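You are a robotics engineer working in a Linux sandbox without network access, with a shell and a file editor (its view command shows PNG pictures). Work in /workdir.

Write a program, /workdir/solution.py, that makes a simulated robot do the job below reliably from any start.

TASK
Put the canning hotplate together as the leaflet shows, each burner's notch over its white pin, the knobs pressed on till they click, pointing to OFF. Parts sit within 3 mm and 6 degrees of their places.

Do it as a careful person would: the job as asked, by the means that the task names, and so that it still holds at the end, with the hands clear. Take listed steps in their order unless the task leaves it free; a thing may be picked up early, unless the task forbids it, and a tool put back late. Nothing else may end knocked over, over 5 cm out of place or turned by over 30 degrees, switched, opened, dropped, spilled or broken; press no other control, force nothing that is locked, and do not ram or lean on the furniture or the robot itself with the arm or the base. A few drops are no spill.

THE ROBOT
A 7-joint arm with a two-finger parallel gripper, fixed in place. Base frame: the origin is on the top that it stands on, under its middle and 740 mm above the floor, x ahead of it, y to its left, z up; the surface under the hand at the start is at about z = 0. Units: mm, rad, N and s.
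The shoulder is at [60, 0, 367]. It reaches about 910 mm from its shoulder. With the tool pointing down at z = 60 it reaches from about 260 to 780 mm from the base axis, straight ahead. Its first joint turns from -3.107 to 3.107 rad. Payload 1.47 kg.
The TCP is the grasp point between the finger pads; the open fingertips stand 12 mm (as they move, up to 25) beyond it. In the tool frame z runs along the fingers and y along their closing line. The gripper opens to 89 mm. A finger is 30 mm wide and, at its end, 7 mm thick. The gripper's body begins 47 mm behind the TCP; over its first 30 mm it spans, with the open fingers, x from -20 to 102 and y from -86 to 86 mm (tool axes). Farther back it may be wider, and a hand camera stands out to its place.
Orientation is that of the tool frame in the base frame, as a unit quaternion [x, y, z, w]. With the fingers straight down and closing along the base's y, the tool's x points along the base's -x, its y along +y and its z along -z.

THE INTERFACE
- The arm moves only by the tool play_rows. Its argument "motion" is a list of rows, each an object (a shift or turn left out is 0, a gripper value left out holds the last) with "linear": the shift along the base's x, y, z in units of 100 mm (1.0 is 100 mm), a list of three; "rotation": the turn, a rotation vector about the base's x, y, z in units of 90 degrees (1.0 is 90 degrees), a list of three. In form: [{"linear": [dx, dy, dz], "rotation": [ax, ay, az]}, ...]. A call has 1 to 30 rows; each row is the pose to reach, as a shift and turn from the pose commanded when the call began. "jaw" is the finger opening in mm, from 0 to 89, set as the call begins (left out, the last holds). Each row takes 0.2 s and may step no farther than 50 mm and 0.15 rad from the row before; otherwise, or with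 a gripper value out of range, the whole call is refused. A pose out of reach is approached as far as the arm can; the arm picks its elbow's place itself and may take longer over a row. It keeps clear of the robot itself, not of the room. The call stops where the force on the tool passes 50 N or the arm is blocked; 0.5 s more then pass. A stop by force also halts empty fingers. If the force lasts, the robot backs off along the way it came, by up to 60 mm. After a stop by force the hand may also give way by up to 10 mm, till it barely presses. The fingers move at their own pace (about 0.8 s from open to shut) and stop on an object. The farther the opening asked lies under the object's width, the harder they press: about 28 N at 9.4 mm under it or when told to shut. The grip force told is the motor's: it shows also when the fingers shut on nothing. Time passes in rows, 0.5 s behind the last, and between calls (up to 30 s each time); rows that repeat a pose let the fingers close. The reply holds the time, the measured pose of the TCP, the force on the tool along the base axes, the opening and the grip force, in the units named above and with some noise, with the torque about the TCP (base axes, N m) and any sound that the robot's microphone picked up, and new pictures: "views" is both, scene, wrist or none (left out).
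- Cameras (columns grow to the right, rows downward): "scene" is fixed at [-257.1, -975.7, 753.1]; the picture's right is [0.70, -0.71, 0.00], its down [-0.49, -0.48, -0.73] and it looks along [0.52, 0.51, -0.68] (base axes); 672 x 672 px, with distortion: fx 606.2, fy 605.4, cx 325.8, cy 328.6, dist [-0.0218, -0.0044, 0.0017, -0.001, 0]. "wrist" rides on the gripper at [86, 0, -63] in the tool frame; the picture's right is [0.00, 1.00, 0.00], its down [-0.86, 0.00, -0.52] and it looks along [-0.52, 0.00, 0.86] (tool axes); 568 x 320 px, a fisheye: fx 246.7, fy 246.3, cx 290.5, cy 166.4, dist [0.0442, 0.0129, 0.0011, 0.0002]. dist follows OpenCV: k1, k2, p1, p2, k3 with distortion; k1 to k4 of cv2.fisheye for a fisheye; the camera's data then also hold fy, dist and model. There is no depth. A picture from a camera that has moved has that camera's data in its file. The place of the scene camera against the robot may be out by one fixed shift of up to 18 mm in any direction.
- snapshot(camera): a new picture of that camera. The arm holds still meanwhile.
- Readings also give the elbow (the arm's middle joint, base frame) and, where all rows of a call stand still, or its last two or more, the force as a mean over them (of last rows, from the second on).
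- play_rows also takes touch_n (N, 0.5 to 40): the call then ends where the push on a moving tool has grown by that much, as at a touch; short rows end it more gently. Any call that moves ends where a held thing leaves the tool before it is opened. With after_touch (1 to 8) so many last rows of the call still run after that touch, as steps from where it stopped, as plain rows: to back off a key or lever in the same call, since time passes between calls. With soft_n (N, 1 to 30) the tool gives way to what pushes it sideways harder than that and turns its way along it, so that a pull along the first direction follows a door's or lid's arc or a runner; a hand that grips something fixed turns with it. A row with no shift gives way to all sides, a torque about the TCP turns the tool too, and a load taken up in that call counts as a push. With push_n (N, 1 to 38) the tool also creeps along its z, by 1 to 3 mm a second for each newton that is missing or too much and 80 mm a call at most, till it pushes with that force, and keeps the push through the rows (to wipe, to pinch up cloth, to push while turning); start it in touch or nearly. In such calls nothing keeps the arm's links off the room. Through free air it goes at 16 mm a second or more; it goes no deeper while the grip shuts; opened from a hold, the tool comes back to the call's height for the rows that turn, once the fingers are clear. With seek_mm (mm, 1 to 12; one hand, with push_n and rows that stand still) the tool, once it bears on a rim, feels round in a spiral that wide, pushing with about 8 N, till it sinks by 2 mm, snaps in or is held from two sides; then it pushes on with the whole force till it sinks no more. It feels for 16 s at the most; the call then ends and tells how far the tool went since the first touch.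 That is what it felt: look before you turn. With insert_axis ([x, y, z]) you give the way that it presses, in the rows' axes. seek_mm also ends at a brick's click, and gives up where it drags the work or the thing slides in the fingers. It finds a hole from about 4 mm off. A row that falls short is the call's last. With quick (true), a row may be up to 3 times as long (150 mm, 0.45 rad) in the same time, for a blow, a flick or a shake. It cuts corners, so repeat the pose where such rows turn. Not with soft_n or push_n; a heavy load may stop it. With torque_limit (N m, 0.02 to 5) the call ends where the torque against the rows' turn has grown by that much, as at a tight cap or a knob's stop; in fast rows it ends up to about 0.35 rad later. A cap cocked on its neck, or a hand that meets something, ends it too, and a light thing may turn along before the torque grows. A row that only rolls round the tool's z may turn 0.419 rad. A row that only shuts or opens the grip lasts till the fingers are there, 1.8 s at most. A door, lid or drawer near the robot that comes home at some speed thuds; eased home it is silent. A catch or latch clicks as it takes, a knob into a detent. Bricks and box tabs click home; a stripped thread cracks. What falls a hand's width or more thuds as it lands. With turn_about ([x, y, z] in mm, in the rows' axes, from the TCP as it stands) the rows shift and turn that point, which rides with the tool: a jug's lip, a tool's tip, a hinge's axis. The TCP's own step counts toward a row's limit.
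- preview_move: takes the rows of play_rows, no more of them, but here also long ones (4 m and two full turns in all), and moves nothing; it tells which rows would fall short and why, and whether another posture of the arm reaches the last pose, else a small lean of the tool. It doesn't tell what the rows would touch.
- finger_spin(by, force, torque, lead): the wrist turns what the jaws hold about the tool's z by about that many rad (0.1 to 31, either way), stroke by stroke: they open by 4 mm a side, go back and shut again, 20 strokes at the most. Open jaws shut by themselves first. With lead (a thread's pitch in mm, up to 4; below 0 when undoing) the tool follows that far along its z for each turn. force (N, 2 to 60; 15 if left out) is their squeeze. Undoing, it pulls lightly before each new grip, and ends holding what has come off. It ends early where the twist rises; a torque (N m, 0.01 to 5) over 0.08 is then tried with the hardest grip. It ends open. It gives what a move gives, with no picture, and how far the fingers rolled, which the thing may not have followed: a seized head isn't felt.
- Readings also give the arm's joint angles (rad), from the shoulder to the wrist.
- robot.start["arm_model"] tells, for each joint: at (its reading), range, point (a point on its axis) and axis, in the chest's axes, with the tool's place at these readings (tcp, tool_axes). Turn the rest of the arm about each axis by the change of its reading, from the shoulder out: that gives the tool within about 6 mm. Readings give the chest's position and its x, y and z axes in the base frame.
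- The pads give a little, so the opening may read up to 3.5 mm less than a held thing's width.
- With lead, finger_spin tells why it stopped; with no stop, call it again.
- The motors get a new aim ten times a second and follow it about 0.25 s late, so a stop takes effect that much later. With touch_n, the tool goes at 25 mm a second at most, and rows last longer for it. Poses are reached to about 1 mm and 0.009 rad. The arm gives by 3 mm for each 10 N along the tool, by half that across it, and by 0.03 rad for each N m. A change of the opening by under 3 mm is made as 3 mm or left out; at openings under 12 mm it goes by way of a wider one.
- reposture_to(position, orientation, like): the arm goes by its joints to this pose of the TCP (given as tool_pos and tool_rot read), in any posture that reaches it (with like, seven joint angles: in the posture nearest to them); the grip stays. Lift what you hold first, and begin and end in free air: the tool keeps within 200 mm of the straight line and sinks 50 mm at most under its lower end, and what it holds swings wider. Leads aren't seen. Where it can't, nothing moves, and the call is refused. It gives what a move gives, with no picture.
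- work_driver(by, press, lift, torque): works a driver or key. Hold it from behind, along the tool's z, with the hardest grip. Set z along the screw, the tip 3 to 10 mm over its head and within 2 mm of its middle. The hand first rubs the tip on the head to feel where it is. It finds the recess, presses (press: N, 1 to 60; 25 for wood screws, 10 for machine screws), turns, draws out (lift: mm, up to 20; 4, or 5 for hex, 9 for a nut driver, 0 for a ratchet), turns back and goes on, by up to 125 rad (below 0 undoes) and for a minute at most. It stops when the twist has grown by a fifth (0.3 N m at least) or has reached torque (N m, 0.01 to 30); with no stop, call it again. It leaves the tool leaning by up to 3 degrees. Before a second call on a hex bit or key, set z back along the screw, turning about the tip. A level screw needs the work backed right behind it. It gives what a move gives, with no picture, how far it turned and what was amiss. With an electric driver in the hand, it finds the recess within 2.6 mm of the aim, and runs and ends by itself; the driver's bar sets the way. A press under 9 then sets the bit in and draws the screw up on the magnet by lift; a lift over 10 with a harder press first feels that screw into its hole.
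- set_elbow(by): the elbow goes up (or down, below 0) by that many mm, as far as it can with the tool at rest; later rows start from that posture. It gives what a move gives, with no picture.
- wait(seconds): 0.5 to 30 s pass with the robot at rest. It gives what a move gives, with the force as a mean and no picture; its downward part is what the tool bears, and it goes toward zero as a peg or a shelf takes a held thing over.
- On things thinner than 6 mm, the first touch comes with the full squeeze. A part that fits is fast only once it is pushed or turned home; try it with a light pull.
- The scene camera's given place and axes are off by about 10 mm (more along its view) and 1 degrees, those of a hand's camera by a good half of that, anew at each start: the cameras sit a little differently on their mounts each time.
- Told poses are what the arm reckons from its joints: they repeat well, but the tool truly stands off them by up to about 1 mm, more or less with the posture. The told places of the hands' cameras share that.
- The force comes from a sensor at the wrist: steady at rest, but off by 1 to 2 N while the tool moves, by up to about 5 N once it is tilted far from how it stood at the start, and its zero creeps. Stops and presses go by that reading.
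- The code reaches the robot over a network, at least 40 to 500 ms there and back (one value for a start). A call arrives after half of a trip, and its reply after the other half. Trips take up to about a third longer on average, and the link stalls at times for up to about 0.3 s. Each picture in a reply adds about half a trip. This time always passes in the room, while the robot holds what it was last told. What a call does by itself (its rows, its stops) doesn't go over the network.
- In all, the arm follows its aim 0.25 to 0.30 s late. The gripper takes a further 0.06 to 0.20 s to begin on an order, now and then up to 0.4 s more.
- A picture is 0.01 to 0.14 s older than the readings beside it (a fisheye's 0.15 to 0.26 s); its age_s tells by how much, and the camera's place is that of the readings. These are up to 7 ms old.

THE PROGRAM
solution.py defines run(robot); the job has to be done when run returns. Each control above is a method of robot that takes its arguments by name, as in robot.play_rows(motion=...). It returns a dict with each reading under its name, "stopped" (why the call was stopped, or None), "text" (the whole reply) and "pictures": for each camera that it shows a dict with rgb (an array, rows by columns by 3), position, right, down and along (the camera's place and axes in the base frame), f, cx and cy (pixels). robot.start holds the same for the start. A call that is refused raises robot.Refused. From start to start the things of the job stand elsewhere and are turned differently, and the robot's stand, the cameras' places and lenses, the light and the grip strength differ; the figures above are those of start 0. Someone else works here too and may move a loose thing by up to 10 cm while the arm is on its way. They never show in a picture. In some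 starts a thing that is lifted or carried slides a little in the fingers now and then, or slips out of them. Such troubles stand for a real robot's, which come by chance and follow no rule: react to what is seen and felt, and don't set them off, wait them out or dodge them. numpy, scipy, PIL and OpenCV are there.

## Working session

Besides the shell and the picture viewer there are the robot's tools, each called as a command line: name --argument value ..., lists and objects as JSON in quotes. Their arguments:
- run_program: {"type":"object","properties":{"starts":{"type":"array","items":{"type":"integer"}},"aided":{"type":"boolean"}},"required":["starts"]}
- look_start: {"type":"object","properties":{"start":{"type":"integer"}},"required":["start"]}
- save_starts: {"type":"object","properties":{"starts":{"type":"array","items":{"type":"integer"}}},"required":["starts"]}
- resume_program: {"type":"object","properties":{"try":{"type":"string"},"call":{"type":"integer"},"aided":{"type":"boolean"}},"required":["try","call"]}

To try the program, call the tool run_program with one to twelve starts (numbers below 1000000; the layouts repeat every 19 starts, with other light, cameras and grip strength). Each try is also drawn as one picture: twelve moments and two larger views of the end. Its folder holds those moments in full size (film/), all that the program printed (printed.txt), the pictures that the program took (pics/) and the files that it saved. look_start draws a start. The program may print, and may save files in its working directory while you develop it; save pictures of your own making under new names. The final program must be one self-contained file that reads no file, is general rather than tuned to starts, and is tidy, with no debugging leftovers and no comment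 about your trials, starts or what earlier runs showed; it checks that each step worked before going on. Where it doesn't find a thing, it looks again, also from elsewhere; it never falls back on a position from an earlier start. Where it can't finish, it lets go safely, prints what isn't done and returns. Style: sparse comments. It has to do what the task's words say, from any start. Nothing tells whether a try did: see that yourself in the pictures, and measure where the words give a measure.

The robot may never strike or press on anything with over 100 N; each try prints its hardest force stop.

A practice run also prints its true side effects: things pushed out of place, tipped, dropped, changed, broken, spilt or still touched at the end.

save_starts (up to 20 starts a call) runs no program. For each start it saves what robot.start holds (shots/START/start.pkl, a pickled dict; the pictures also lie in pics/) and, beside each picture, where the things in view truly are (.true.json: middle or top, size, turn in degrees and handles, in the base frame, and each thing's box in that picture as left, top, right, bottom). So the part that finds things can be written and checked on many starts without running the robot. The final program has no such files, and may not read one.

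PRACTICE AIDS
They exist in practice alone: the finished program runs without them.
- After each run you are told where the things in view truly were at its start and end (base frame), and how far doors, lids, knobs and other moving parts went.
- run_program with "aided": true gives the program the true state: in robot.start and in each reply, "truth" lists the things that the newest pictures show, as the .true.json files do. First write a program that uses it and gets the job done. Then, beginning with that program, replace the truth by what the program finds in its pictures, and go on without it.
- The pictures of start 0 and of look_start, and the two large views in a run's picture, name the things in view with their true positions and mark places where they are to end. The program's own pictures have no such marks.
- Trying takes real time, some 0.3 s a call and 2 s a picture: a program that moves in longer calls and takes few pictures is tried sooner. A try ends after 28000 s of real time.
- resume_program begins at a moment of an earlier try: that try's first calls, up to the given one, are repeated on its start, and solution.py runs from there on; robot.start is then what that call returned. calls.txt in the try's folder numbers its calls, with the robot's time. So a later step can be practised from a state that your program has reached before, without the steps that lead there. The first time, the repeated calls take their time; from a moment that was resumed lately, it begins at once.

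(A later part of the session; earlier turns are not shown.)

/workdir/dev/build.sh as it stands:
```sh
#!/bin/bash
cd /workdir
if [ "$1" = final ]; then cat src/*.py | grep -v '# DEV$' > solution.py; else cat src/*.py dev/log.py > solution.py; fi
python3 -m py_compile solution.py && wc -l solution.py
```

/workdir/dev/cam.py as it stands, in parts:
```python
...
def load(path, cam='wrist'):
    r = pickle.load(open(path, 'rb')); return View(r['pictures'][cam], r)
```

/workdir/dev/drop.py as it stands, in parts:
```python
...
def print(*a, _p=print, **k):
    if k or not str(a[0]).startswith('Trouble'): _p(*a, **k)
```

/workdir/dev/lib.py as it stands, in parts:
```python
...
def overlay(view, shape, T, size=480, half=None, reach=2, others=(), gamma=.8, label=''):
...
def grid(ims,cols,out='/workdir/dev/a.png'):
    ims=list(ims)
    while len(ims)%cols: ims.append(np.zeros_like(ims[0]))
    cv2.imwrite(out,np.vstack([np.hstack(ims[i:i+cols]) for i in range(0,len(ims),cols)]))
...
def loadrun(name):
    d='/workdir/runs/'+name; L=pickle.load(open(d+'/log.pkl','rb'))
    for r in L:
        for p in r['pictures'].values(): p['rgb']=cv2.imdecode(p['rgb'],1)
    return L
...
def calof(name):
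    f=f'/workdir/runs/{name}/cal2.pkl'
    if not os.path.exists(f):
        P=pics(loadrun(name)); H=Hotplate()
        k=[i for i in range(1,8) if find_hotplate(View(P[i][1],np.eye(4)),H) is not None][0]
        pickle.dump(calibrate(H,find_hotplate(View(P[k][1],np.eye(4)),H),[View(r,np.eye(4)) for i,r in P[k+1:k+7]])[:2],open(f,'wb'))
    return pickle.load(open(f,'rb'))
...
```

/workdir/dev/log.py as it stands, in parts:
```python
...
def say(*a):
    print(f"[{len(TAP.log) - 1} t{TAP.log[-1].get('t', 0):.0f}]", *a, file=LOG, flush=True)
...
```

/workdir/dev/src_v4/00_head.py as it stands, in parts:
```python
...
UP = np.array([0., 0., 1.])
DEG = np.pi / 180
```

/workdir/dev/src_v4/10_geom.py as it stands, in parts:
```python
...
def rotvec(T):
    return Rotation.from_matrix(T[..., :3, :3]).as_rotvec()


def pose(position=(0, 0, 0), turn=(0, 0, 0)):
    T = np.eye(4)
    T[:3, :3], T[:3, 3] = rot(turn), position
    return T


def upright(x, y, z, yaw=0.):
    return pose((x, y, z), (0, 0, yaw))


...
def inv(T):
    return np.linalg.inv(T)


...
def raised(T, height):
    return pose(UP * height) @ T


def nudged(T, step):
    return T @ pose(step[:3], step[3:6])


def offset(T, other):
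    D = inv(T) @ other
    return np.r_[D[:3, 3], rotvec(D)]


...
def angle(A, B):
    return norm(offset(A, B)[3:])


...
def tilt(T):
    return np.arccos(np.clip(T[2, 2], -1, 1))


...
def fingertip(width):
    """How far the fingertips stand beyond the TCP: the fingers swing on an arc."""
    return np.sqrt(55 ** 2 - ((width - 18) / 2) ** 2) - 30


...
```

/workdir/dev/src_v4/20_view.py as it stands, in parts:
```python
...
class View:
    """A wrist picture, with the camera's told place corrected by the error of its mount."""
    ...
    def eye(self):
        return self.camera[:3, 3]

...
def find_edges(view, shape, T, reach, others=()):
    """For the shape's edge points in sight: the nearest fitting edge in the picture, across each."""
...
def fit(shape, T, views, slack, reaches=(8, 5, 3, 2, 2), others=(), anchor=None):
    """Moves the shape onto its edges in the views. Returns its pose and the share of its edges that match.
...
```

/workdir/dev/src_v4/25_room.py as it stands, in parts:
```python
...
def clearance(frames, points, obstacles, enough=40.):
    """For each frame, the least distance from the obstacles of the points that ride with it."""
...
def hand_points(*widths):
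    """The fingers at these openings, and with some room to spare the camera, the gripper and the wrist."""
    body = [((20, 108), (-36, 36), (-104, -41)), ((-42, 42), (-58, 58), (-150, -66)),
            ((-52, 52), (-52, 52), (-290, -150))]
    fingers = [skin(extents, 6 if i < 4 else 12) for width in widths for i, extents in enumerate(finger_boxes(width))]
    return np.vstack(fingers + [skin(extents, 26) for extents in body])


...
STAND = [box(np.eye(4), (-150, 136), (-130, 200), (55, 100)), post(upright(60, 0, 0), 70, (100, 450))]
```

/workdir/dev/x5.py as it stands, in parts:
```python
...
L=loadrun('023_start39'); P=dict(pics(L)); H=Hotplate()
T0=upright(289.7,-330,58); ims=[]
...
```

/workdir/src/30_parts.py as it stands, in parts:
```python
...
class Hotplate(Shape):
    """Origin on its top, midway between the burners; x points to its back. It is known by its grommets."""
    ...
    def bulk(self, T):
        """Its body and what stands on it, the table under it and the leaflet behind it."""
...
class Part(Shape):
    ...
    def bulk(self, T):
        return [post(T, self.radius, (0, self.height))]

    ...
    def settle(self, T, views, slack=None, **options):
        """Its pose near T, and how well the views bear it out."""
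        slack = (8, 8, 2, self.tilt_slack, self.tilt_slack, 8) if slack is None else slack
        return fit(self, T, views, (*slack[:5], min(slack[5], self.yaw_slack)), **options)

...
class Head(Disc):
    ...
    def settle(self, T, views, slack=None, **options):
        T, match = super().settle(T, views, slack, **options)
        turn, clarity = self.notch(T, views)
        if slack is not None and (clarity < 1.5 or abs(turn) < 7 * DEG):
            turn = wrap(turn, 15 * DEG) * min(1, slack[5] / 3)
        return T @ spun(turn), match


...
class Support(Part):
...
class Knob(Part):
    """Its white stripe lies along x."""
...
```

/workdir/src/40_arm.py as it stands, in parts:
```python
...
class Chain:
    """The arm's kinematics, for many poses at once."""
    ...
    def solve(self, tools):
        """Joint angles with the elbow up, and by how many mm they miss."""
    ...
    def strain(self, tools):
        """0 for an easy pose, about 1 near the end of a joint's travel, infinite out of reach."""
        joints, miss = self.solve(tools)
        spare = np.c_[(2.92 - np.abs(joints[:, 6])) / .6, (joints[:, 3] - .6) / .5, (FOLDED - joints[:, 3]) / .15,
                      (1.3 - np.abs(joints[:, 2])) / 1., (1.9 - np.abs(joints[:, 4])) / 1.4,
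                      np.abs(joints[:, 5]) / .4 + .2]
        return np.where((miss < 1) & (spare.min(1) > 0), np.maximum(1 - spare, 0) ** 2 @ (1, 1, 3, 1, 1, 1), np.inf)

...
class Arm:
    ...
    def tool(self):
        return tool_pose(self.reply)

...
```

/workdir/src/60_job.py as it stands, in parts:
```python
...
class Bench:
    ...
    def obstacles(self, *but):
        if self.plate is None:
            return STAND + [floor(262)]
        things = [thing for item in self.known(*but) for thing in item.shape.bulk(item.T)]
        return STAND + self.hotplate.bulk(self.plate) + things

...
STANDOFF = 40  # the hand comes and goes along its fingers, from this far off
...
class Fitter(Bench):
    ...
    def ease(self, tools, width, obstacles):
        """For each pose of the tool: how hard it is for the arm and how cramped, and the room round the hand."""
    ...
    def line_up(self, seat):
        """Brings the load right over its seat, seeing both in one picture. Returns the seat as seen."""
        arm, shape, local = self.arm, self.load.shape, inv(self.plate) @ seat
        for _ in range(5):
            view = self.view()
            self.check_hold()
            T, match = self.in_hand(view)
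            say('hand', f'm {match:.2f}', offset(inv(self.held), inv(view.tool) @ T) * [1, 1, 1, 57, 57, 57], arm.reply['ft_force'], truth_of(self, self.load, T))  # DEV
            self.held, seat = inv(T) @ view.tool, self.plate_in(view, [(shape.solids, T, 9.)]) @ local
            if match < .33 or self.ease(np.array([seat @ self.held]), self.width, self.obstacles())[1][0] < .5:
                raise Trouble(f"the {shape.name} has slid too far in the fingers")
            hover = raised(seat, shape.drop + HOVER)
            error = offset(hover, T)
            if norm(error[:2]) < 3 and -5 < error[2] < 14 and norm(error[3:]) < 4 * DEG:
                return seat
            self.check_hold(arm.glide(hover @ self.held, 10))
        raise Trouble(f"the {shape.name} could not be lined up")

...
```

View /workdir/runs/036_start94/film.png

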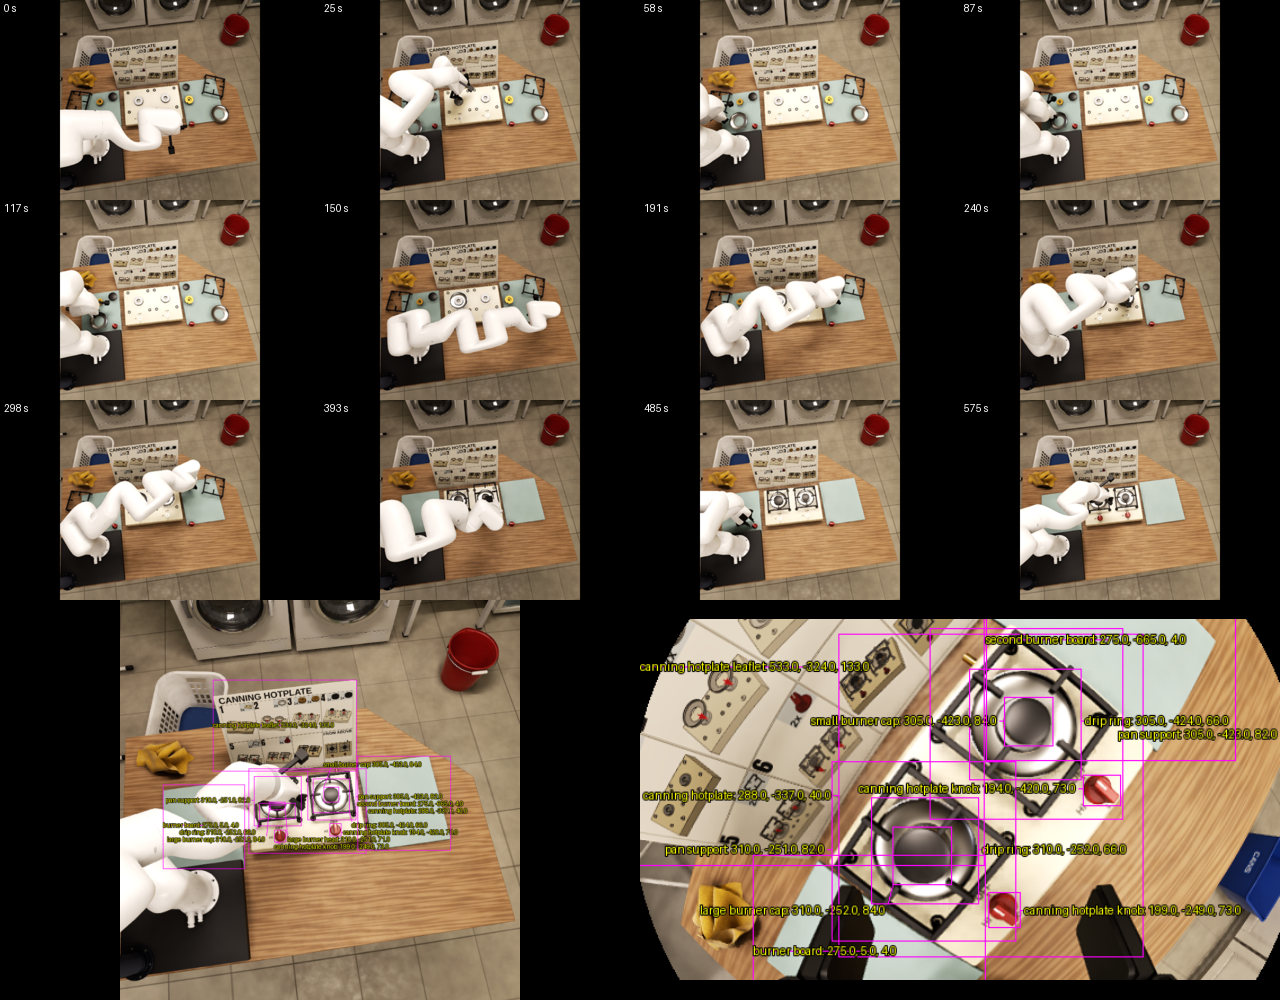

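```bash
cd /workdir; ls runs/036_start94/pics | grep png | tail -24 | tr '\n' ' '; echo; ls runs/036_start99/pics | grep png | tail -24 | tr '\n' ' '; cd dev; cat > g14.py <<'E'
from lib import *
ims=[]
for run in ('036_start94','036_start99'):
    F=sorted(f for f in glob.glob(f'/workdir/runs/{run}/pics/*wrist*') if f[-4:] in('.png','.jpg'))[-20:-5]
    for f in F:
        im=cv2.imread(f)[:,100:470]; im=cv2.resize(im,None,fx=.7,fy=.7,interpolation=cv2.INTER_AREA); cv2.putText(im,run[-2:]+' '+f.split('/')[-1][:3],(4,16),0,.5,(255,0,255),2); ims.append(im)
grid(ims,5)
E
python3 g14.py
```

```text
227_wrist.png 230_wrist.png 234_wrist.png 239_wrist.png 243_wrist.png 251_wrist.png 261_wrist.png 263_wrist.png 268_wrist.png 270_wrist.png 272_wrist.png 274_wrist.png 277_wrist.png 286_wrist.png 291_wrist.png 296_wrist.png 299_wrist.png 306_wrist.png 312_wrist.png 314_wrist.png 316_wrist.png 319_wrist.png 321_wrist.png 324_wrist.png 
203_wrist.png 208_wrist.png 211_wrist.png 214_wrist.png 222_wrist.png 228_wrist.png 232_wrist.png 235_wrist.png 244_wrist.png 257_wrist.png 259_wrist.png 261_wrist.png 263_wrist.png 266_wrist.png 268_wrist.png 270_wrist.png 273_wrist.png 282_wrist.png 287_wrist.png 291_wrist.png 294_wrist.png 296_wrist.png 298_wrist.png 300_wrist.png 
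```

View /workdir/dev/a.png

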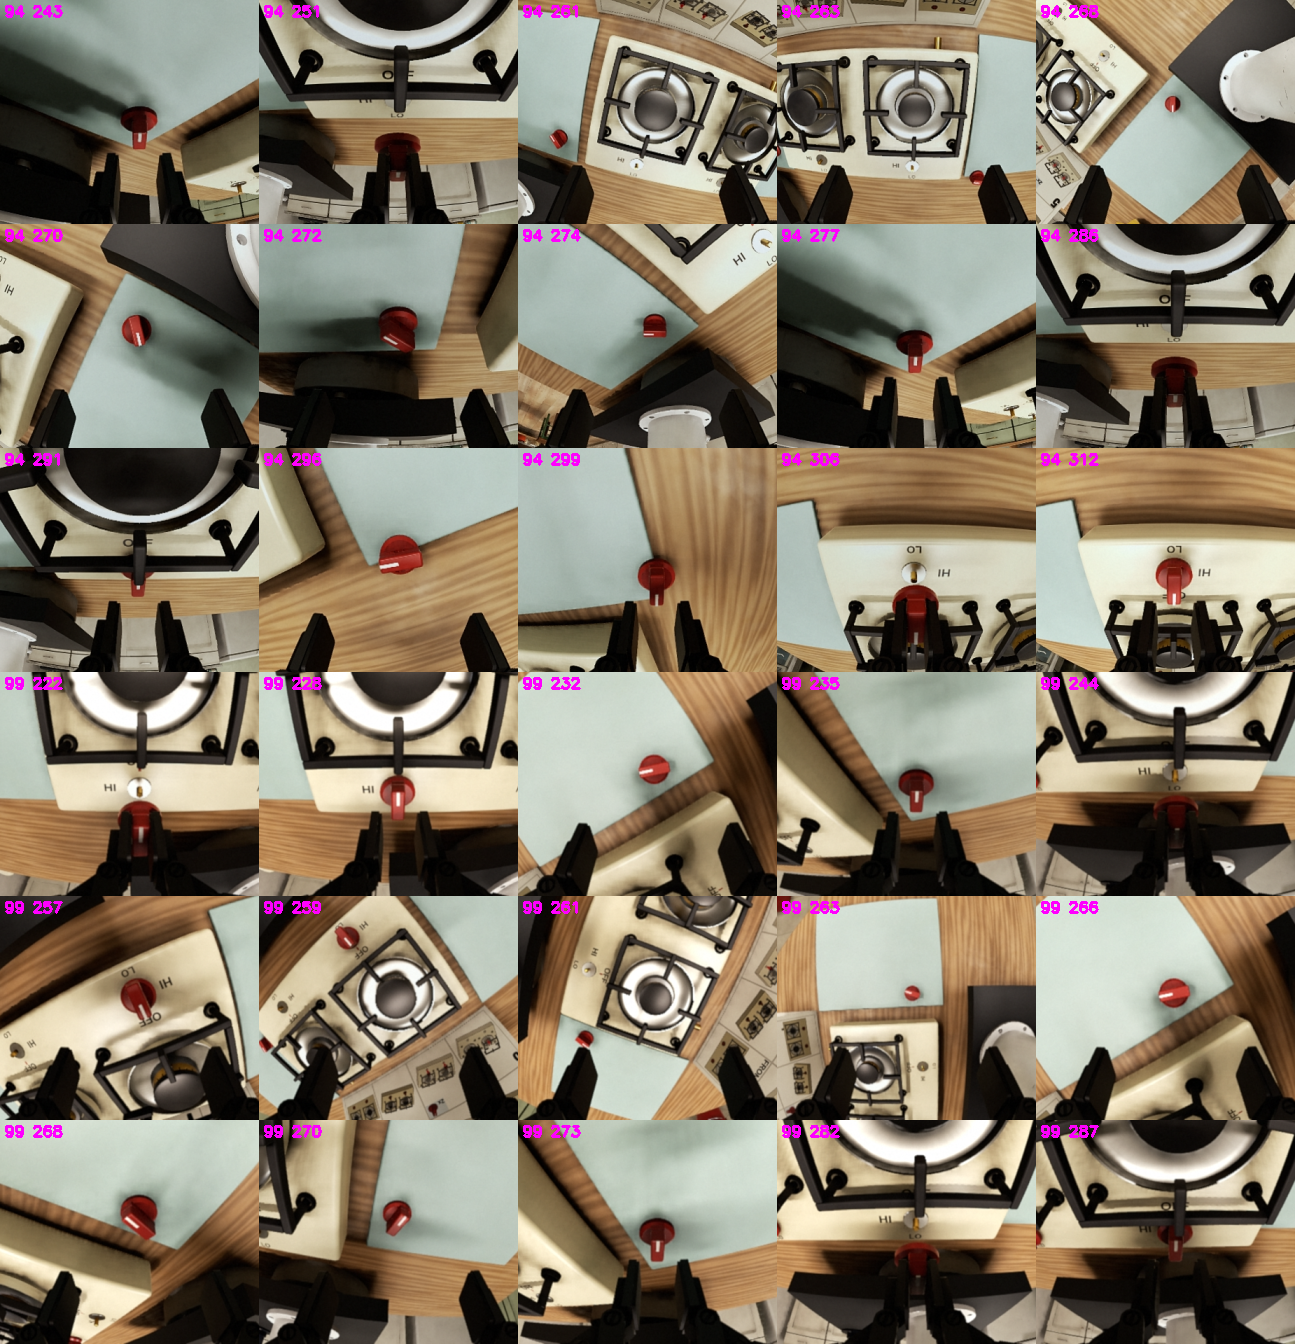

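```bash
cd /workdir; python3 - <<'E'
def sub(f,a,b,n=1):
    s=open(f).read(); assert s.count(a)==n,(f,a,s.count(a)); open(f,'w').write(s.replace(a,b))
J='src/60_job.py'
sub(J,'''            if match < .33 or self.ease(''','''            say('   room', self.ease(np.array([seat @ self.held]), self.width, self.obstacles()), self.arm.chain.strain([seat @ self.held, seat @ self.held @ pose(-UP * STANDOFF)]), self.arm.chain.solve([seat @ self.held])[0].round(2).tolist())  # DEV
            if match < .33 or self.ease(''')
E
dev/build.sh
```

```text
1584 solution.py
```

run_program --starts '[94,99]' --aided true

```text
start 94: the program ran to its end; ended at 472 s after 225 calls; force stops 0; side effects: none; picture: runs/037_start94/film.png
truly, at the start (base frame, mm): canning hotplate middle [288.0, -337.0, 40.0], turned -92.0 degrees; drip ring middle [187.0, 55.0, 16.0], turned -90.0 degrees; large burner head middle [285.0, -580.0, 19.0], turned -125.0 degrees; large burner cap middle [380.0, -80.0, 16.0], turned -90.0 degrees; pan support middle [372.0, 141.0, 28.0], turned -16.0 degrees; drip ring middle [166.0, -761.0, 16.0], turned 179.0 degrees; small burner head middle [353.0, 5.0, 19.0], turned 121.0 degrees; small burner cap middle [380.0, -580.0, 16.0], turned -90.0 degrees; pan support middle [357.0, -764.0, 28.0], turned -22.0 degrees; canning hotplate knob middle [180.0, -80.0, 21.0], turned -50.0 degrees; canning hotplate knob middle [126.0, -568.0, 21.0], turned -12.0 degrees
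truly, at the end (base frame, mm): canning hotplate middle [288.0, -337.0, 40.0], turned -92.0 degrees; drip ring middle [311.0, -251.0, 66.0], turned -154.0 degrees; large burner head middle [310.0, -252.0, 71.0], turned -92.0 degrees; large burner cap middle [310.0, -252.0, 84.0], turned -125.0 degrees; pan support middle [311.0, -252.0, 82.0], turned -92.0 degrees; drip ring middle [306.0, -424.0, 66.0], turned -154.0 degrees; small burner head middle [306.0, -423.0, 71.0], turned -91.0 degrees; small burner cap middle [305.0, -424.0, 84.0], turned -91.0 degrees; pan support middle [305.0, -424.0, 82.0], turned -2.0 degrees; canning hotplate knob middle [199.0, -249.0, 73.0], turned -91.0 degrees; canning hotplate knob middle [194.0, -420.0, 73.0], turned -92.0 degrees; canning hotplate leaflet middle [533.0, -324.0, 133.0], turned -90.0 degrees; burner board middle [275.0, 5.0, 4.0], turned -90.0 degrees; second burner board middle [275.0, -665.0, 4.0], turned -90.0 degrees
calls 226 real 1101 cpu 50 sim 471.5

start 99: the program ran to its end; ended at 434 s after 224 calls; force stops 0; side effects: none; picture: runs/037_start99/film.png
truly, at the start (base frame, mm): canning hotplate middle [320.0, 120.0, 40.0], turned -90.0 degrees; drip ring middle [237.0, 505.0, 16.0], turned -90.0 degrees; large burner head middle [349.0, -133.0, 19.0], turned 167.0 degrees; large burner cap middle [424.0, 387.0, 16.0], turned 131.0 degrees; pan support middle [460.0, 567.0, 28.0], turned 175.0 degrees; drip ring middle [189.0, -281.0, 16.0], turned -30.0 degrees; small burner head middle [337.0, 425.0, 19.0], turned -180.0 degrees; small burner cap middle [451.0, -138.0, 16.0], turned -125.0 degrees; pan support middle [460.0, -284.0, 28.0], turned 49.0 degrees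; canning hotplate knob middle [230.0, 370.0, 21.0], turned -50.0 degrees; canning hotplate knob middle [244.0, -118.0, 21.0], turned -110.0 degrees; canning hotplate leaflet middle [580.0, 120.0, 133.0], turned -90.0 degrees; second burner board middle [325.0, -215.0, 4.0], turned -90.0 degrees
truly, at the end (base frame, mm): canning hotplate middle [320.0, 120.0, 40.0], turned -90.0 degrees; drip ring middle [341.0, 207.0, 66.0], turned -120.0 degrees; large burner head middle [340.0, 206.0, 71.0], turned -90.0 degrees; large burner cap middle [340.0, 206.0, 84.0], turned 131.0 degrees; pan support middle [340.0, 206.0, 82.0], turned -180.0 degrees; drip ring middle [340.0, 34.0, 66.0], turned 45.0 degrees; small burner head middle [340.0, 34.0, 71.0], turned -90.0 degrees; small burner cap middle [340.0, 35.0, 84.0], turned -94.0 degrees; pan support middle [340.0, 34.0, 82.0], turned 90.0 degrees; canning hotplate knob middle [229.0, 206.0, 73.0], turned -90.0 degrees; canning hotplate knob middle [229.0, 34.0, 73.0], turned -90.0 degrees; canning hotplate leaflet middle [580.0, 120.0, 133.0], turned -90.0 degrees; second burner board middle [325.0, -215.0, 4.0], turned -90.0 degrees; burner board middle [325.0, 455.0, 4.0], turned -90.0 degrees
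calls 224 real 972 cpu 46 sim 434.4
```

```bash
cd /workdir; grep -hE "plan knob|room|hand m" runs/037_start94/say.txt runs/037_start99/say.txt | grep -A2 "plan knob" | cut -c1-200; grep -h room runs/037_*/say.txt | cut -c1-70; cat runs/036_start94/pics/251_wrist.json; echo; ls runs/036_start94/pics | head -20 | tr '\n' ' '
```

```text
[178 t367] plan knob cost 7.3 = 3.2 + 2.6 + 1.4 rolls 69 57 lean 24
[189 t387] hand m 1.00 [-0.4  0.6  0.1  0.7  0.7 -0. ] [0.4, 0.9, 0.0] ERR [ 0.1 -0.1 -0.3] tilt 1 yaw 0.5
[189 t387]    room (array([1.3]), array([3.])) [0. 0.] [[-0.81, 0.14, -0.05, 2.65, -0.49, 0.68, -0.41]]
[198 t412] plan knob cost 1.6 = 0.0 + 0.0 + 1.4 rolls -19 -109 lean 0
[208 t431] hand m 0.91 [ 0.2  0.6 -1.   0.3 -0.4  0. ] [0.1, 0.2, -0.1] ERR [0.1 0.1 0.3] tilt 1 yaw -0.3
[208 t431]    room (array([1.6]), array([2.4])) [0. 0.] [[-1.25, 0.36, -0.01, 2.35, -0.01, 0.43, 1.92]]
--
[176 t341] plan knob cost 1.6 = 0.0 + 0.1 + 1.5 rolls -25 -51 lean 0
[186 t359] hand m 0.93 [-0.1  0.  -0.4 -0.1  0.6 -0. ] [0.8, 0.1, 0.3] ERR [ 0.6 -0.5 -0.3] tilt 0 yaw -0.0
[186 t359]    room (array([1.6]), array([2.6])) [0.1 0.1] [[0.88, -0.03, 0.0, 2.97, -0.04, 0.2, 0.92]]
[195 t379] plan knob cost 3.4 = 1.6 + 0.0 + 1.8 rolls 12 -11 lean 16
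[206 t398] hand m 0.75 [-0.2 -0.2  0.  -0.6  0.3  0.1] [0.2, 0.1, 0.1] ERR [ 0.8 -0.5 -0.6] tilt 0 yaw -0.0
[206 t398]    room (array([2.1]), array([3.6])) [0.9 0.2] [[0.17, -0.17, -0.02, 3.03, 0.09, 0.55, 0.07]]
[36 t73]    room (array([0.]), array([8.8])) [0. 0.] [[-0.83, 0.31, 0.
[53 t109]    room (array([0.2]), array([7.6])) [0. 0.] [[-1.05, 0.36, 
[70 t144]    room (array([0.5]), array([5.9])) [0. 0.] [[-0.79, 0.16, 
[88 t178]    room (array([0.4]), array([6.])) [0. 0.] [[-1.06, 0.46, 0
[108 t213]    room (array([0.1]), array([8.2])) [0. 0.] [[-0.68, 0.21,
[126 t248]    room (array([0.6]), array([5.3])) [0. 0.] [[-1.05, 0.45,
[146 t293]    room (array([0.1]), array([8.6])) [0. 0.] [[-0.61, 0.26,
[148 t298]    room (array([0.1]), array([8.3])) [0. 0.] [[-0.61, 0.26,
[167 t343]    room (array([0.3]), array([10.])) [0.3 0.2] [[-1.57, 0.4
[169 t348]    room (array([0.3]), array([10.])) [0.3 0.2] [[-1.58, 0.4
[189 t387]    room (array([1.3]), array([3.])) [0. 0.] [[-0.81, 0.14, 
[208 t431]    room (array([1.6]), array([2.4])) [0. 0.] [[-1.25, 0.36,
[33 t65]    room (array([0.2]), array([7.2])) [0. 0.] [[0.59, 0.29, -0
[51 t104]    room (array([0.6]), array([5.5])) [0. 0.] [[0.09, 0.17, 0
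[69 t142]    room (array([0.6]), array([5.5])) [0. 0.] [[0.64, 0.15, -
[86 t173]    room (array([0.6]), array([5.5])) [0. 0.] [[0.12, -0.01, 
[107 t205]    room (array([0.6]), array([5.3])) [0. 0.] [[0.62, 0.13, 
[126 t238]    room (array([0.6]), array([5.4])) [0. 0.] [[0.12, -0.04,
[145 t279]    room (array([0.2]), array([7.3])) [0. 0.] [[0.53, -0.02,
[147 t281]    room (array([0.2]), array([7.5])) [0. 0.] [[0.53, -0.02,
[167 t324]    room (array([0.5]), array([5.8])) [0. 0.] [[-0.04, -0.1,
[169 t327]    room (array([0.5]), array([5.9])) [0. 0.] [[-0.04, -0.11
[186 t359]    room (array([1.6]), array([2.6])) [0.1 0.1] [[0.88, -0.0
[206 t398]    room (array([2.1]), array([3.6])) [0.9 0.2] [[0.17, -0.1
{"position": [314.4, -250.7, 165.7], "right": [-0.029, -0.9996, -0.0013], "down": [-0.5692, 0.0154, 0.822], "along": [-0.8216, 0.0246, -0.5695], "f": 246.7, "cx": 290.5, "cy": 166.4, "fy": 246.3, "dist": [0.0442, 0.0129, 0.0011, 0.0002], "model": "fisheye", "age_s": 0.197}
000_scene.json 000_scene.png 000_wrist.json 000_wrist.png 005_wrist.json 005_wrist.png 007_wrist.json 007_wrist.png 010_wrist.json 010_wrist.png 012_wrist.json 012_wrist.png 016_wrist.json 016_wrist.png 019_wrist.json 019_wrist.png 021_wrist.json 021_wrist.png 025_wrist.json 025_wrist.png 
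```

```bash
cd /workdir/dev; cat > g15.py <<'E'
from lib import *
import json
def rep(run,i,TC,width):
    j=json.load(open(f'/workdir/runs/{run}/pics/{i:03d}_wrist.json')); j['rgb']=cv2.imread(f'/workdir/runs/{run}/pics/{i:03d}_wrist.png')[:,:,::-1].copy()
    cam=pose(j['position'],rotvec(np.array([j['right'],j['down'],j['along']]).T)); T=cam@inv(TC)
    return dict(pictures=dict(wrist=j),tool_pos=T[:3,3],tool_rot=Rotation.from_matrix(T[:3,:3]).as_quat(),width=width)
ims=[]; knob=Knob(); H=Hotplate(); sup=Support()
for st,calls,side in ((94,(251,286),0),(99,(244,282),1)):
    name=f'037_start{st}'; L=loadrun(name); plate,mount=calof(name); v=View(L[0],np.eye(4)); TC=inv(v.tool)@v.told
    chain=Chain(L[0])
    for i in calls:
        v=View(rep(f'036_start{st}',i,TC,12),mount); seat=plate@upright(*H.stems[side][:2],2); T0=raised(seat,42)
        pads=v.tool@pose(UP*(fingertip(knob.width)-6))
        T,m=knob.settle(T0,[v],(1,.5,1,1,1,1),anchor=pads,reaches=(3,2,2))
        held=inv(T)@v.tool; tool=seat@held
        obs=STAND+H.bulk(plate)+[o for s in H.seats for o in sup.bulk(plate@pose(s))]
        pts=hand_points(12,26); room=[clearance([t],pts,obs,10.)[0] for t in (tool,tool@pose(-UP*40))]
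        room0=[clearance([t],pts,obs,10.)[0] for t in (seat@inv(T0)@v.tool,)]
        print(st,i,'match',round(m,2),offset(T0,T)*[1,1,1,57,57,57],'lean',round(180-tilt(v.tool)/DEG),'room',np.round(room,1),np.round(room0,1),'strain',chain.strain([tool,tool@pose(-UP*40)]),chain.solve([tool,tool@pose(-UP*40)])[0][:,3])
        ims.append(overlay(v,knob,T,320,half=45,label=f'{st} {i} {m:.2f}'))
grid(ims,4)
E
python3 g15.py
```

```text
94 251 match 1.0 [-0.01  0.72 -1.01  0.39 -1.39 -0.32] lean 24 room [ 1. 10.] [2.] strain [0. 0.] [2.62 2.58]
94 286 match 1.0 [-0.05  0.37 -0.03  0.54  0.42  0.03] lean 24 room [ 2.3 10. ] [2.1] strain [0. 0.] [2.64 2.61]
99 244 match 0.79 [-0.2   0.08  0.3  -0.12  0.29  0.39] lean 16 room [ 3.6 10. ] [3.9] strain [0.89 0.21] [3.03 2.99]
99 282 match 0.71 [ 0.1   0.08 -0.95  0.39  0.11 -0.06] lean 16 room [ 4.4 10. ] [3.7] strain [0.8  0.16] [3.03 2.98]
```

View /workdir/dev/a.png

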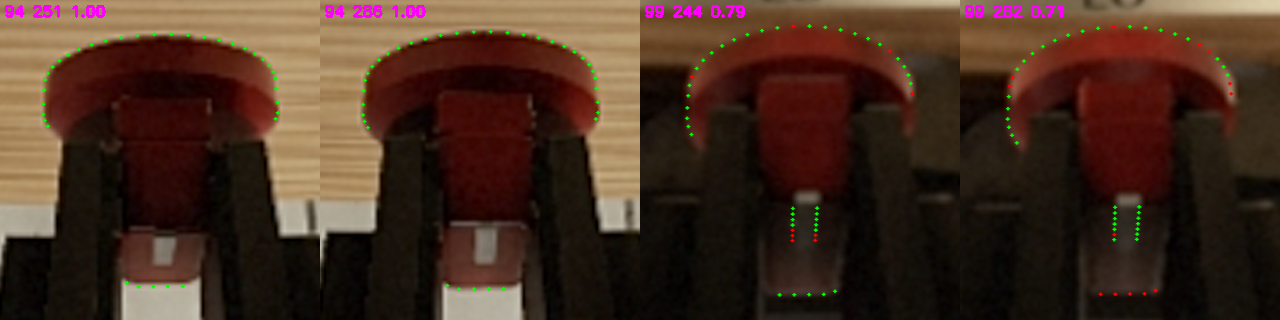

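```bash
cd /workdir/dev; cat >> g15.py <<'E'
ims=[]
rng=np.random.default_rng(0)
for i in (244,282):
  for k in range(4):
    v=View(rep(f'036_start99',i,TC,12),nudged(mount,rng.normal(size=6)*[.2,.2,.2,.001,.001,.001]*(k>0))); T0=raised(seat,42); shape=knob
    pads=v.tool@pose(UP*(fingertip(knob.width)-6))
    still,m=knob.settle(T0,[v],(1,.5,1,1,1,1),anchor=pads,reaches=(3,2,2))
    slides = [pads @ pose(UP * slip, (0, swing * DEG, 0)) @ inv(pads) @ T0 for slip, swing in product((0, 6), (0, -9, 9, -18, 18, -28, 28, -40, 40))]
    F=[shape.settle(T, [v], (4, 1, 4, 3, 5, 3), anchor=pads, reaches=(12, 8, 5, 3, 2, 2)) for T in slides]
    slid,best=max(F,key=lambda fit: fit[1] - angle(fit[0], T0) / 5)
    print(i,round(m,2),round(best,2),offset(T0,slid)*[1,1,1,57,57,57],len(find_edges(v,knob,slid,2)[0]),len(find_edges(v,knob,still,2)[0]))
    ims.append(overlay(v,knob,slid,320,half=45,label=f'{i} {best:.2f}'))
grid(ims,4)
E
python3 g15.py | tail -8; grep -h "wide" /workdir/runs/03[0-57]_*/say.txt | awk '{print $4,$5}' | awk '{n++; if($2>$1+.1 && $2>.74) k++} END{print n,k}'; grep -h -B0 -A1 "wide" /workdir/runs/03[0-57]_*/say.txt | grep -A1 wide | awk '/wide/{ok=($5>$4+.1 && $5>.74)} ok{print}' | grep -v '^--' | cut -c1-170
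```

```text
244 0.79 0.89 [-0.82  0.12 -0.1   0.12  0.55  0.88] 46 47
244 0.79 0.84 [-2.35  0.07 -0.26  0.12  3.79 -1.01] 45 48
244 0.88 0.83 [-0.38  0.61  0.3   0.03  0.44  1.11] 47 48
244 0.83 0.85 [-3.02  0.31 -1.03  0.16  4.59 -1.28] 46 47
282 0.71 0.76 [-3.01  0.45 -3.23  1.29  1.05 -0.97] 47 48
282 0.73 0.71 [-3.37  0.69 -3.61  1.4   1.13 -1.1 ] 49 48
282 0.73 0.72 [-3.35  0.81 -3.73  1.35  1.33 -1.24] 50 48
282 0.71 0.76 [-3.46  0.03 -3.34  1.16  0.89 -1.04] 46 48
179 65
[36 t67]    wide 0.40 0.93 [ 1.8 -0.2 -2.5  0.6 -2.4 -0.2]
[36 t67] hand m 0.93 [ 1.8 -0.2 -2.5  0.6 -2.4 -0.2] [-0.2, 0.1, -1.1] ERR [-0.5 -0.3  0.8] tilt 2
[35 t60]    wide 0.42 0.93 [ 1.6  0.3 -3.7  0.4 -3.3 -0.3]
[35 t60] hand m 0.93 [ 1.6  0.3 -3.7  0.4 -3.3 -0.3] [0.1, -0.1, -0.7] ERR [-0.1  0.2  1.1] tilt 3
[36 t71]    wide 0.58 0.92 [ 1.8 -0.4 -3.  -0.1 -2.6 -0. ]
[36 t71] hand m 0.92 [ 1.8 -0.4 -3.  -0.1 -2.6 -0. ] [0.1, 0.1, -0.7] ERR [ 0.4 -0.5  0.3] tilt 3
[52 t108]    wide 0.63 0.84 [ 1.9  1.3 -0.2  1.5 -0.6 -0. ]
[52 t108] hand m 0.84 [ 1.9  1.3 -0.2  1.5 -0.6 -0. ] [-0.1, 0.0, -1.0] ERR [-0.9  0.3  0.9] tilt 1
[35 t62]    wide 0.36 0.92 [ 2.1  0.4 -3.7  1.3 -3.2  0. ]
[35 t62] hand m 0.92 [ 2.1  0.4 -3.7  1.3 -3.2  0. ] [0.0, -0.2, -0.7] ERR [ 0.1 -0.8  0.8] tilt 4
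[52 t94]    wide 0.69 0.92 [ 0.8  0.9  2.5  3.6 -0.3  0. ]
[52 t94] hand m 0.92 [ 0.8  0.9  2.5  3.6 -0.3  0. ] [0.2, -0.1, -0.9] ERR [ 0.6 -1.1  0.6] tilt 4
[35 t84]    wide 0.33 0.88 [ 1.6 -1.3 -1.9 -0.1 -2.   0.3]
[35 t84] hand m 0.88 [ 1.6 -1.3 -1.9 -0.1 -2.   0.3] [0.1, -0.1, -0.5] ERR [-1.  -0.1  0.5] tilt 2
[52 t124]    wide 0.50 0.96 [ 1.2  1.6  3.1  8.5 -0.6  0.1]
[52 t124] hand m 0.96 [ 1.2  1.6  3.1  8.5 -0.6  0.1] [-0.1, -0.2, -0.3] ERR [-0.7  0.1  0.7] tilt 9
[136 t286]    wide 0.15 0.80 [ 0.1 -0.  -4.3  0.3 -0.   0. ]
[136 t286] hand m 0.80 [ 0.1 -0.  -4.3  0.3 -0.   0. ] [0.1, 0.3, -1.1] ERR [-0.9 -0.6  1. ] tilt 1
[177 t376]    wide 0.13 0.84 [  8.5   0.4  -7.5   0.  -11.8  -0.1]
[177 t376] hand m 0.84 [  8.5   0.4  -7.5   0.  -11.8  -0.1] [-0.5, 1.7, -2.9] ERR [-0.4 -0.6 -1.1] tilt 11 yaw 0.1
[45 t88]    wide 0.24 0.94 [ 2.4  0.4 -5.6  1.9 -4.4  0.3]
[45 t88] hand m 0.94 [ 2.4  0.4 -5.6  1.9 -4.4  0.3] [0.5, 0.3, -0.3] ERR [-0.1  0.1  0.8] tilt 5
[36 t68]    wide 0.27 0.91 [ 1.8 -0.8 -5.4  0.9 -4.   0. ]
[36 t68] hand m 0.91 [ 1.8 -0.8 -5.4  0.9 -4.   0. ] [-0.7, -0.3, -0.5] ERR [0.4 0.9 1.1] tilt 4
[36 t73]    wide 0.51 0.96 [ 2.3 -0.2 -3.6  0.7 -3.1  0.2]
[36 t73] hand m 0.96 [ 2.3 -0.2 -3.6  0.7 -3.1  0.2] [0.2, 0.1, -0.4] ERR [-0.3 -0.4  0.6] tilt 3
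[107 t221]    wide 0.09 0.80 [ 2.5 -0.7 -4.2  0.  -4.2 -0. ]
[107 t221] hand m 0.80 [ 2.5 -0.7 -4.2  0.  -4.2 -0. ] [0.4, -0.3, -2.2] ERR [ 1.  -0.2  1.5] tilt 4
[206 t415]    wide 0.55 0.93 [ 2.1 -0.4 -5.5  0.5 -2.6 -0.7]
[206 t415] hand m 0.93 [ 2.1 -0.4 -5.5  0.5 -2.6 -0.7] [0.1, -0.3, -0.3] ERR [ 1.  -0.3 -0.7] tilt 2 yaw -1.0
[37 t76]    wide 0.31 0.96 [ 2.3 -0.2 -8.7  1.5 -6.8  0.5]
[37 t76] hand m 0.96 [ 2.3 -0.2 -8.7  1.5 -6.8  0.5] [0.2, 0.0, -0.6] ERR [-0.8 -0.8  1.2] tilt 7
[56 t114]    wide 0.76 0.94 [ 1.2  1.7 -1.   0.  -1.6  0.1]
[56 t114] hand m 0.94 [ 1.2  1.7 -1.   0.  -1.6  0.1] [0.3, -0.8, -0.3] ERR [-0.7  0.1  0.3] tilt 2
[35 t75]    wide 0.53 0.90 [ 1.5 -1.8 -0.8  0.2 -1.7  0.1]
[35 t75] hand m 0.90 [ 1.5 -1.8 -0.8  0.2 -1.7  0.1] [-0.2, 0.0, -1.1] ERR [0.2 0.3 0.4] tilt 2
[37 t83]    wide 0.53 0.94 [ 1.3  2.2 -3.9 -0.  -2.8 -0. ]
[37 t83] hand m 0.94 [ 1.3  2.2 -3.9 -0.  -2.8 -0. ] [-0.1, 0.3, -0.6] ERR [0.8 0.9 0. ] tilt 3
[54 t127]    wide 0.69 0.90 [ 1.7 -1.3  0.1 -0.4 -0.   0. ]
[54 t127] hand m 0.90 [ 1.7 -1.3  0.1 -0.4 -0.   0. ] [-0.1, 0.4, -0.7] ERR [0.8 1.5 0.2] tilt 0
[36 t75]    wide 0.31 0.89 [ 1.5  0.7 -3.5  0.4 -2.2  0.2]
[36 t75] hand m 0.89 [ 1.5  0.7 -3.5  0.4 -2.2  0.2] [0.3, 0.4, -0.4] ERR [0.4 0.8 0.5] tilt 2
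[62 t137]    wide 0.83 0.94 [ 0.8  1.6  0.3 -0.4 -0.7 -0.1]
[62 t137] hand m 0.94 [ 0.8  1.6  0.3 -0.4 -0.7 -0.1] [0.1, 0.1, -0.9] ERR [ 0.2 -0.   0.7] tilt 1
[150 t282]    wide 0.42 0.76 [-4.5 -0.2  0.3 -0.1 14.8  0.8]
[150 t282] hand m 0.76 [-4.5 -0.2  0.3 -0.1 14.8  0.8] [-0.1, 0.1, -1.9] ERR [ -2.1   0.3 -10.5] tilt 168 yaw -179.6
[258 t462]    wide 0.40 0.79 [-3.9  0.9  0.9  0.6 13.  -7.7]
[258 t462] hand m 0.79 [-3.9  0.9  0.9  0.6 13.  -7.7] [-0.2, 0.0, -1.9] ERR [-2.1  1.  -9.8] tilt 169 yaw -179.3
[279 t492]    wide 0.53 0.93 [-4.2  0.1  2.2 -0.3 12.1 -8.6]
[279 t492] hand m 0.93 [-4.2  0.1  2.2 -0.3 12.1 -8.6] [-0.1, 0.1, -2.0] ERR [-1.7  0.3 -9.6] tilt 168 yaw 176.7
[281 t495]    wide 0.67 0.86 [  2.9   0.5   6.8   2.5 -11.8  -2.1]
[281 t495] hand m 0.86 [  2.9   0.5   6.8   2.5 -11.8  -2.1] [0.0, 0.1, -1.9] ERR [ 0.3  0.6 -3.4] tilt 180 yaw 175.0
[322 t566]    wide 0.39 0.79 [-3.2  0.1  1.3  0.5 11.1  3.2]
[322 t566] hand m 0.79 [-3.2  0.1  1.3  0.5 11.1  3.2] [0.0, 0.3, -1.8] ERR [-2.4  0.2 -9.5] tilt 168 yaw -174.4
[381 t656]    wide 0.42 0.81 [-3.5  0.1  1.2 -0.9 11.4 -7.8]
[381 t656] hand m 0.81 [-3.5  0.1  1.2 -0.9 11.4 -7.8] [-0.4, 0.0, -1.9] ERR [-1.9  0.4 -9.8] tilt 168 yaw 173.4
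[394 t673]    wide 0.78 0.95 [-5.3 -0.3  0.3 -1.3 16.3  7. ]
[394 t673] hand m 0.95 [-5.3 -0.3  0.3 -1.3 16.3  7. ] [-0.2, 0.2, -1.8] ERR [ -2.3   0.8 -10.8] tilt 168 yaw 179.7
[1365 t2626]    wide 0.64 0.81 [  8.2  -1.7  -4.6  -3.4 -39.5   0.3]
[1365 t2626] hand m 0.81 [  8.2  -1.7  -4.6  -3.4 -39.5   0.3] [-0.6, -0.1, -0.1] ERR [-0.8  0.9 -8.5] tilt 0 yaw 180.0
[35 t99]    wide 0.33 0.93 [ 1.7 -1.4 -4.4 -6.4 -3.4 -0.3]
[35 t99] hand m 0.93 [ 1.7 -1.4 -4.4 -6.4 -3.4 -0.3] [0.4, -0.3, -0.8] ERR [-0.5  0.8  1.1] tilt 8
[57 t112]    wide 0.70 0.86 [ 0.2 -1.9  0.3 -0.8  0.3  0. ]
[57 t112] hand m 0.86 [ 0.2 -1.9  0.3 -0.8  0.3  0. ] [-0.4, 0.2, -0.7] ERR [-1.2  0.3  0.9] tilt 0
[107 t219]    wide 0.60 0.86 [ 1.8  0.2 -1.8  0.1 -1.9 -0.1]
[107 t219] hand m 0.86 [ 1.8  0.2 -1.8  0.1 -1.9 -0.1] [-0.2, 0.0, -0.8] ERR [-0.5  0.1 -0.1] tilt 2
[35 t65]    wide 0.64 0.87 [ 2.  -0.7 -2.6  0.2 -2.4 -0. ]
[35 t65] hand m 0.87 [ 2.  -0.7 -2.6  0.2 -2.4 -0. ] [0.1, 0.2, -0.3] ERR [ 0.7 -0.2 -0.1] tilt 3
[43 t82]    wide 0.27 0.88 [ 2.4 -0.4 -7.   2.2 -5.6  0.4]
[43 t82] hand m 0.88 [ 2.4 -0.4 -7.   2.2 -5.6  0.4] [0.2, 0.0, -0.5] ERR [-1.  -0.9  1.4] tilt 6
[273 t580]    wide 0.14 0.90 [ 22.8  -0.  -14.2   0.3 -28.   -0.2]
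[273 t580] hand m 0.90 [ 22.8  -0.  -14.2   0.3 -28.   -0.2] [0.0, 0.4, -4.1] ERR [-0.9 -0.8  0.1] tilt 28 yaw 0.1
[403 t892]    wide 0.84 0.98 [-1.3 -0.9 -2.4  0.1  0.1 -0. ]
[403 t892] hand m 0.98 [-1.3 -0.9 -2.4  0.1  0.1 -0. ] [-0.1, 0.0, -1.0] ERR [-1.7 -0.5 -0.5] tilt 1 yaw -0.4
[41 t89]    wide 0.34 0.85 [ 1.1 -0.3 -4.9  0.9 -3.7  0.3]
[41 t89] hand m 0.85 [ 1.1 -0.3 -4.9  0.9 -3.7  0.3] [-0.3, 0.1, -0.7] ERR [-0.9 -1.2 -0.5] tilt 4
[477 t1069]    wide 0.76 1.00 [-0.4 -1.4 -0.8  0.3  0.5 -0.2]
[477 t1069] hand m 1.00 [-0.4 -1.4 -0.8  0.3  0.5 -0.2] [-0.2, 0.5, -0.3] ERR [-1.  -1.5 -1.3] tilt 1 yaw -0.0
[36 t78]    wide 0.24 0.92 [ 1.9 -0.6 -6.9  0.7 -5.5  0. ]
[36 t78] hand m 0.92 [ 1.9 -0.6 -6.9  0.7 -5.5  0. ] [-0.2, 0.1, -0.7] ERR [-0.7  0.6  0.9] tilt 6
[55 t119]    wide 0.77 0.90 [ 1.6 -0.2 -0.2 -0.3  0.4  0. ]
[55 t119] hand m 0.90 [ 1.6 -0.2 -0.2 -0.3  0.4  0. ] [-0.2, -0.1, -0.8] ERR [-0.6  0.5  0.7] tilt 1
[162 t333]    wide 0.49 0.95 [  2.8   2.5   0.8   9.2  -7.  -15.6]
[162 t333] hand m 0.95 [  2.8   2.5   0.8   9.2  -7.  -15.6] [-0.2, 0.1, -1.8] ERR [-0.3  1.3 -0. ] tilt 12 yaw 0.4
[36 t78]    wide 0.76 0.88 [ 1.  -1.2 -1.8  0.5 -1.9  0.3]
[36 t78] hand m 0.88 [ 1.  -1.2 -1.8  0.5 -1.9  0.3] [-0.1, -0.3, -0.8] ERR [-0.5  0.3  0.9] tilt 2
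[237 t490]    wide 0.76 0.90 [ 0.2  0.2  1.3  0.1 -1.9  0.1]
[237 t490] hand m 0.90 [ 0.2  0.2  1.3  0.1 -1.9  0.1] [0.5, -0.3, -2.7] ERR [-0.5  0.1  1.1] tilt 0
[36 t68]    wide 0.58 0.91 [ 1.4  0.4 -2.7  0.9 -2.7  0. ]
[36 t68] hand m 0.91 [ 1.4  0.4 -2.7  0.9 -2.7  0. ] [0.3, 0.1, -0.7] ERR [-0.7  0.9  0.4] tilt 3
[53 t104]    wide 0.77 0.93 [ 1.5  1.  -0.6 -0.1 -1.3  0.1]
[53 t104] hand m 0.93 [ 1.5  1.  -0.6 -0.1 -1.3  0.1] [-0.1, -0.2, -0.5] ERR [ 0.2  0.4 -0.1] tilt 2
[409 t824]    wide 0.53 0.93 [ 0.9  0.7 -5.4  0.1 -1.4  0.5]
[409 t824] hand m 0.93 [ 0.9  0.7 -5.4  0.1 -1.4  0.5] [0.2, -0.4, -0.1] ERR [ 0.5  1.2 -0.4] tilt 1 yaw 0.4
[35 t66]    wide 0.52 0.90 [ 2.1 -0.7 -2.7 -0.3 -2.4 -0. ]
[35 t66] hand m 0.90 [ 2.1 -0.7 -2.7 -0.3 -2.4 -0. ] [-0.2, 0.4, -0.4] ERR [ 0.4 -0.4  0.9] tilt 2
[52 t100]    wide 0.38 0.88 [ 1.3  0.5  4.2  3.8  0.4 -0. ]
[52 t100] hand m 0.88 [ 1.3  0.5  4.2  3.8  0.4 -0. ] [-0.5, 0.5, -0.1] ERR [ 0.1 -0.   0.4] tilt 5
[186 t377]    wide 0.69 0.92 [ 0.5 -0.   0.3 -0.8  1.5  0.5]
[186 t377] hand m 0.92 [ 0.5 -0.   0.3 -0.8  1.5  0.5] [0.0, 0.0, 0.4] 
[37 t82]    wide 0.31 0.95 [ 2.6  1.1 -7.8  0.6 -5.6  0. ]
[37 t82] hand m 0.95 [ 2.6  1.1 -7.8  0.6 -5.6  0. ] [0.1, -0.5, -0.5] 
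[233 t527]    wide 0.11 0.94 [ 13.1   0.3  -8.7   0.3 -16.5  -0.2]
[233 t527] hand m 0.94 [ 13.1   0.3  -8.7   0.3 -16.5  -0.2] [0.6, -1.0, -2.8] 
[35 t65]    wide 0.56 0.92 [ 1.4 -0.3 -2.8  1.7 -2.4  0. ]
[35 t65] hand m 0.92 [ 1.4 -0.3 -2.8  1.7 -2.4  0. ] [0.1, 0.0, -0.3] 
[34 t79]    wide 0.59 0.87 [ 1.  -1.3  0.8  0.6 -1.1 -0.1]
[34 t79] hand m 0.87 [ 1.  -1.3  0.8  0.6 -1.1 -0.1] [0.1, 0.0, -0.5] 
[127 t283]    wide 0.14 0.87 [ 1.  -0.7 -4.4  0.3  0.6  0. ]
[127 t283] hand m 0.87 [ 1.  -0.7 -4.4  0.3  0.6  0. ] [0.0, 0.2, -1.2] 
[35 t66]    wide 0.27 0.94 [ 3.1  0.  -9.2  1.2 -6.5  0.5]
[35 t66] hand m 0.94 [ 3.1  0.  -9.2  1.2 -6.5  0.5] [-0.1, 0.1, -1.2] 
[51 t118]    wide 0.45 0.91 [ 1.6 -0.2 -3.3  0.1 -0.9 -0.1]
[51 t118] hand m 0.91 [ 1.6 -0.2 -3.3  0.1 -0.9 -0.1] [0.6, -0.3, -0.9] 
[34 t66]    wide 0.36 0.94 [ 1.7  0.1 -3.9  0.4 -2.7 -0.2]
[34 t66] hand m 0.94 [ 1.7  0.1 -3.9  0.4 -2.7 -0.2] [-0.1, 0.2, -0.7] 
[112 t206]    wide 0.19 0.85 [ 1.2 -0.7 -2.2 -0.   0.2  0. ]
[112 t206] hand m 0.85 [ 1.2 -0.7 -2.2 -0.   0.2  0. ] [0.4, -0.1, -1.5] 
[183 t334]    wide 0.11 0.93 [ 14.6   0.5  -9.6  -0.2 -18.9  -0. ]
[183 t334] hand m 0.93 [ 14.6   0.5  -9.6  -0.2 -18.9  -0. ] [0.5, -1.6, -3.7] 
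[222 t434]    wide 0.81 0.95 [ 0.1  0.5 -0.3 -0.3 -6.8  0.4]
[222 t434] hand m 0.95 [ 0.1  0.5 -0.3 -0.3 -6.8  0.4] [0.4, -0.2, 0.7] 
[224 t436]    wide 0.82 0.97 [-0.4 -0.2  0.4  0.2  1.   0.2]
[224 t436] hand m 0.97 [-0.4 -0.2  0.4  0.2  1.   0.2] [0.4, 0.0, 0.7] 
[36 t73]    wide 0.33 0.85 [ 1.4  0.  -3.6  0.1 -1.9  0.1]
[36 t73] hand m 0.85 [ 1.4  0.  -3.6  0.1 -1.9  0.1] [0.1, 0.4, -0.8] ERR [ 0.2 -0.   0.7] tilt 2
[53 t109]    wide 0.84 0.96 [ 1.5 -1.5 -1.3  0.3 -0.9 -0.1]
[53 t109] hand m 0.96 [ 1.5 -1.5 -1.3  0.3 -0.9 -0.1] [0.3, -0.1, -1.1] ERR [0.2 0.2 1. ] tilt 1
[108 t213]    wide 0.11 0.84 [ 0.4  0.3 -3.4  0.2 -0.5  0. ]
[108 t213] hand m 0.84 [ 0.4  0.3 -3.4  0.2 -0.5  0. ] [0.7, 1.0, -2.1] ERR [0.8 0.8 0.8] tilt 0
```

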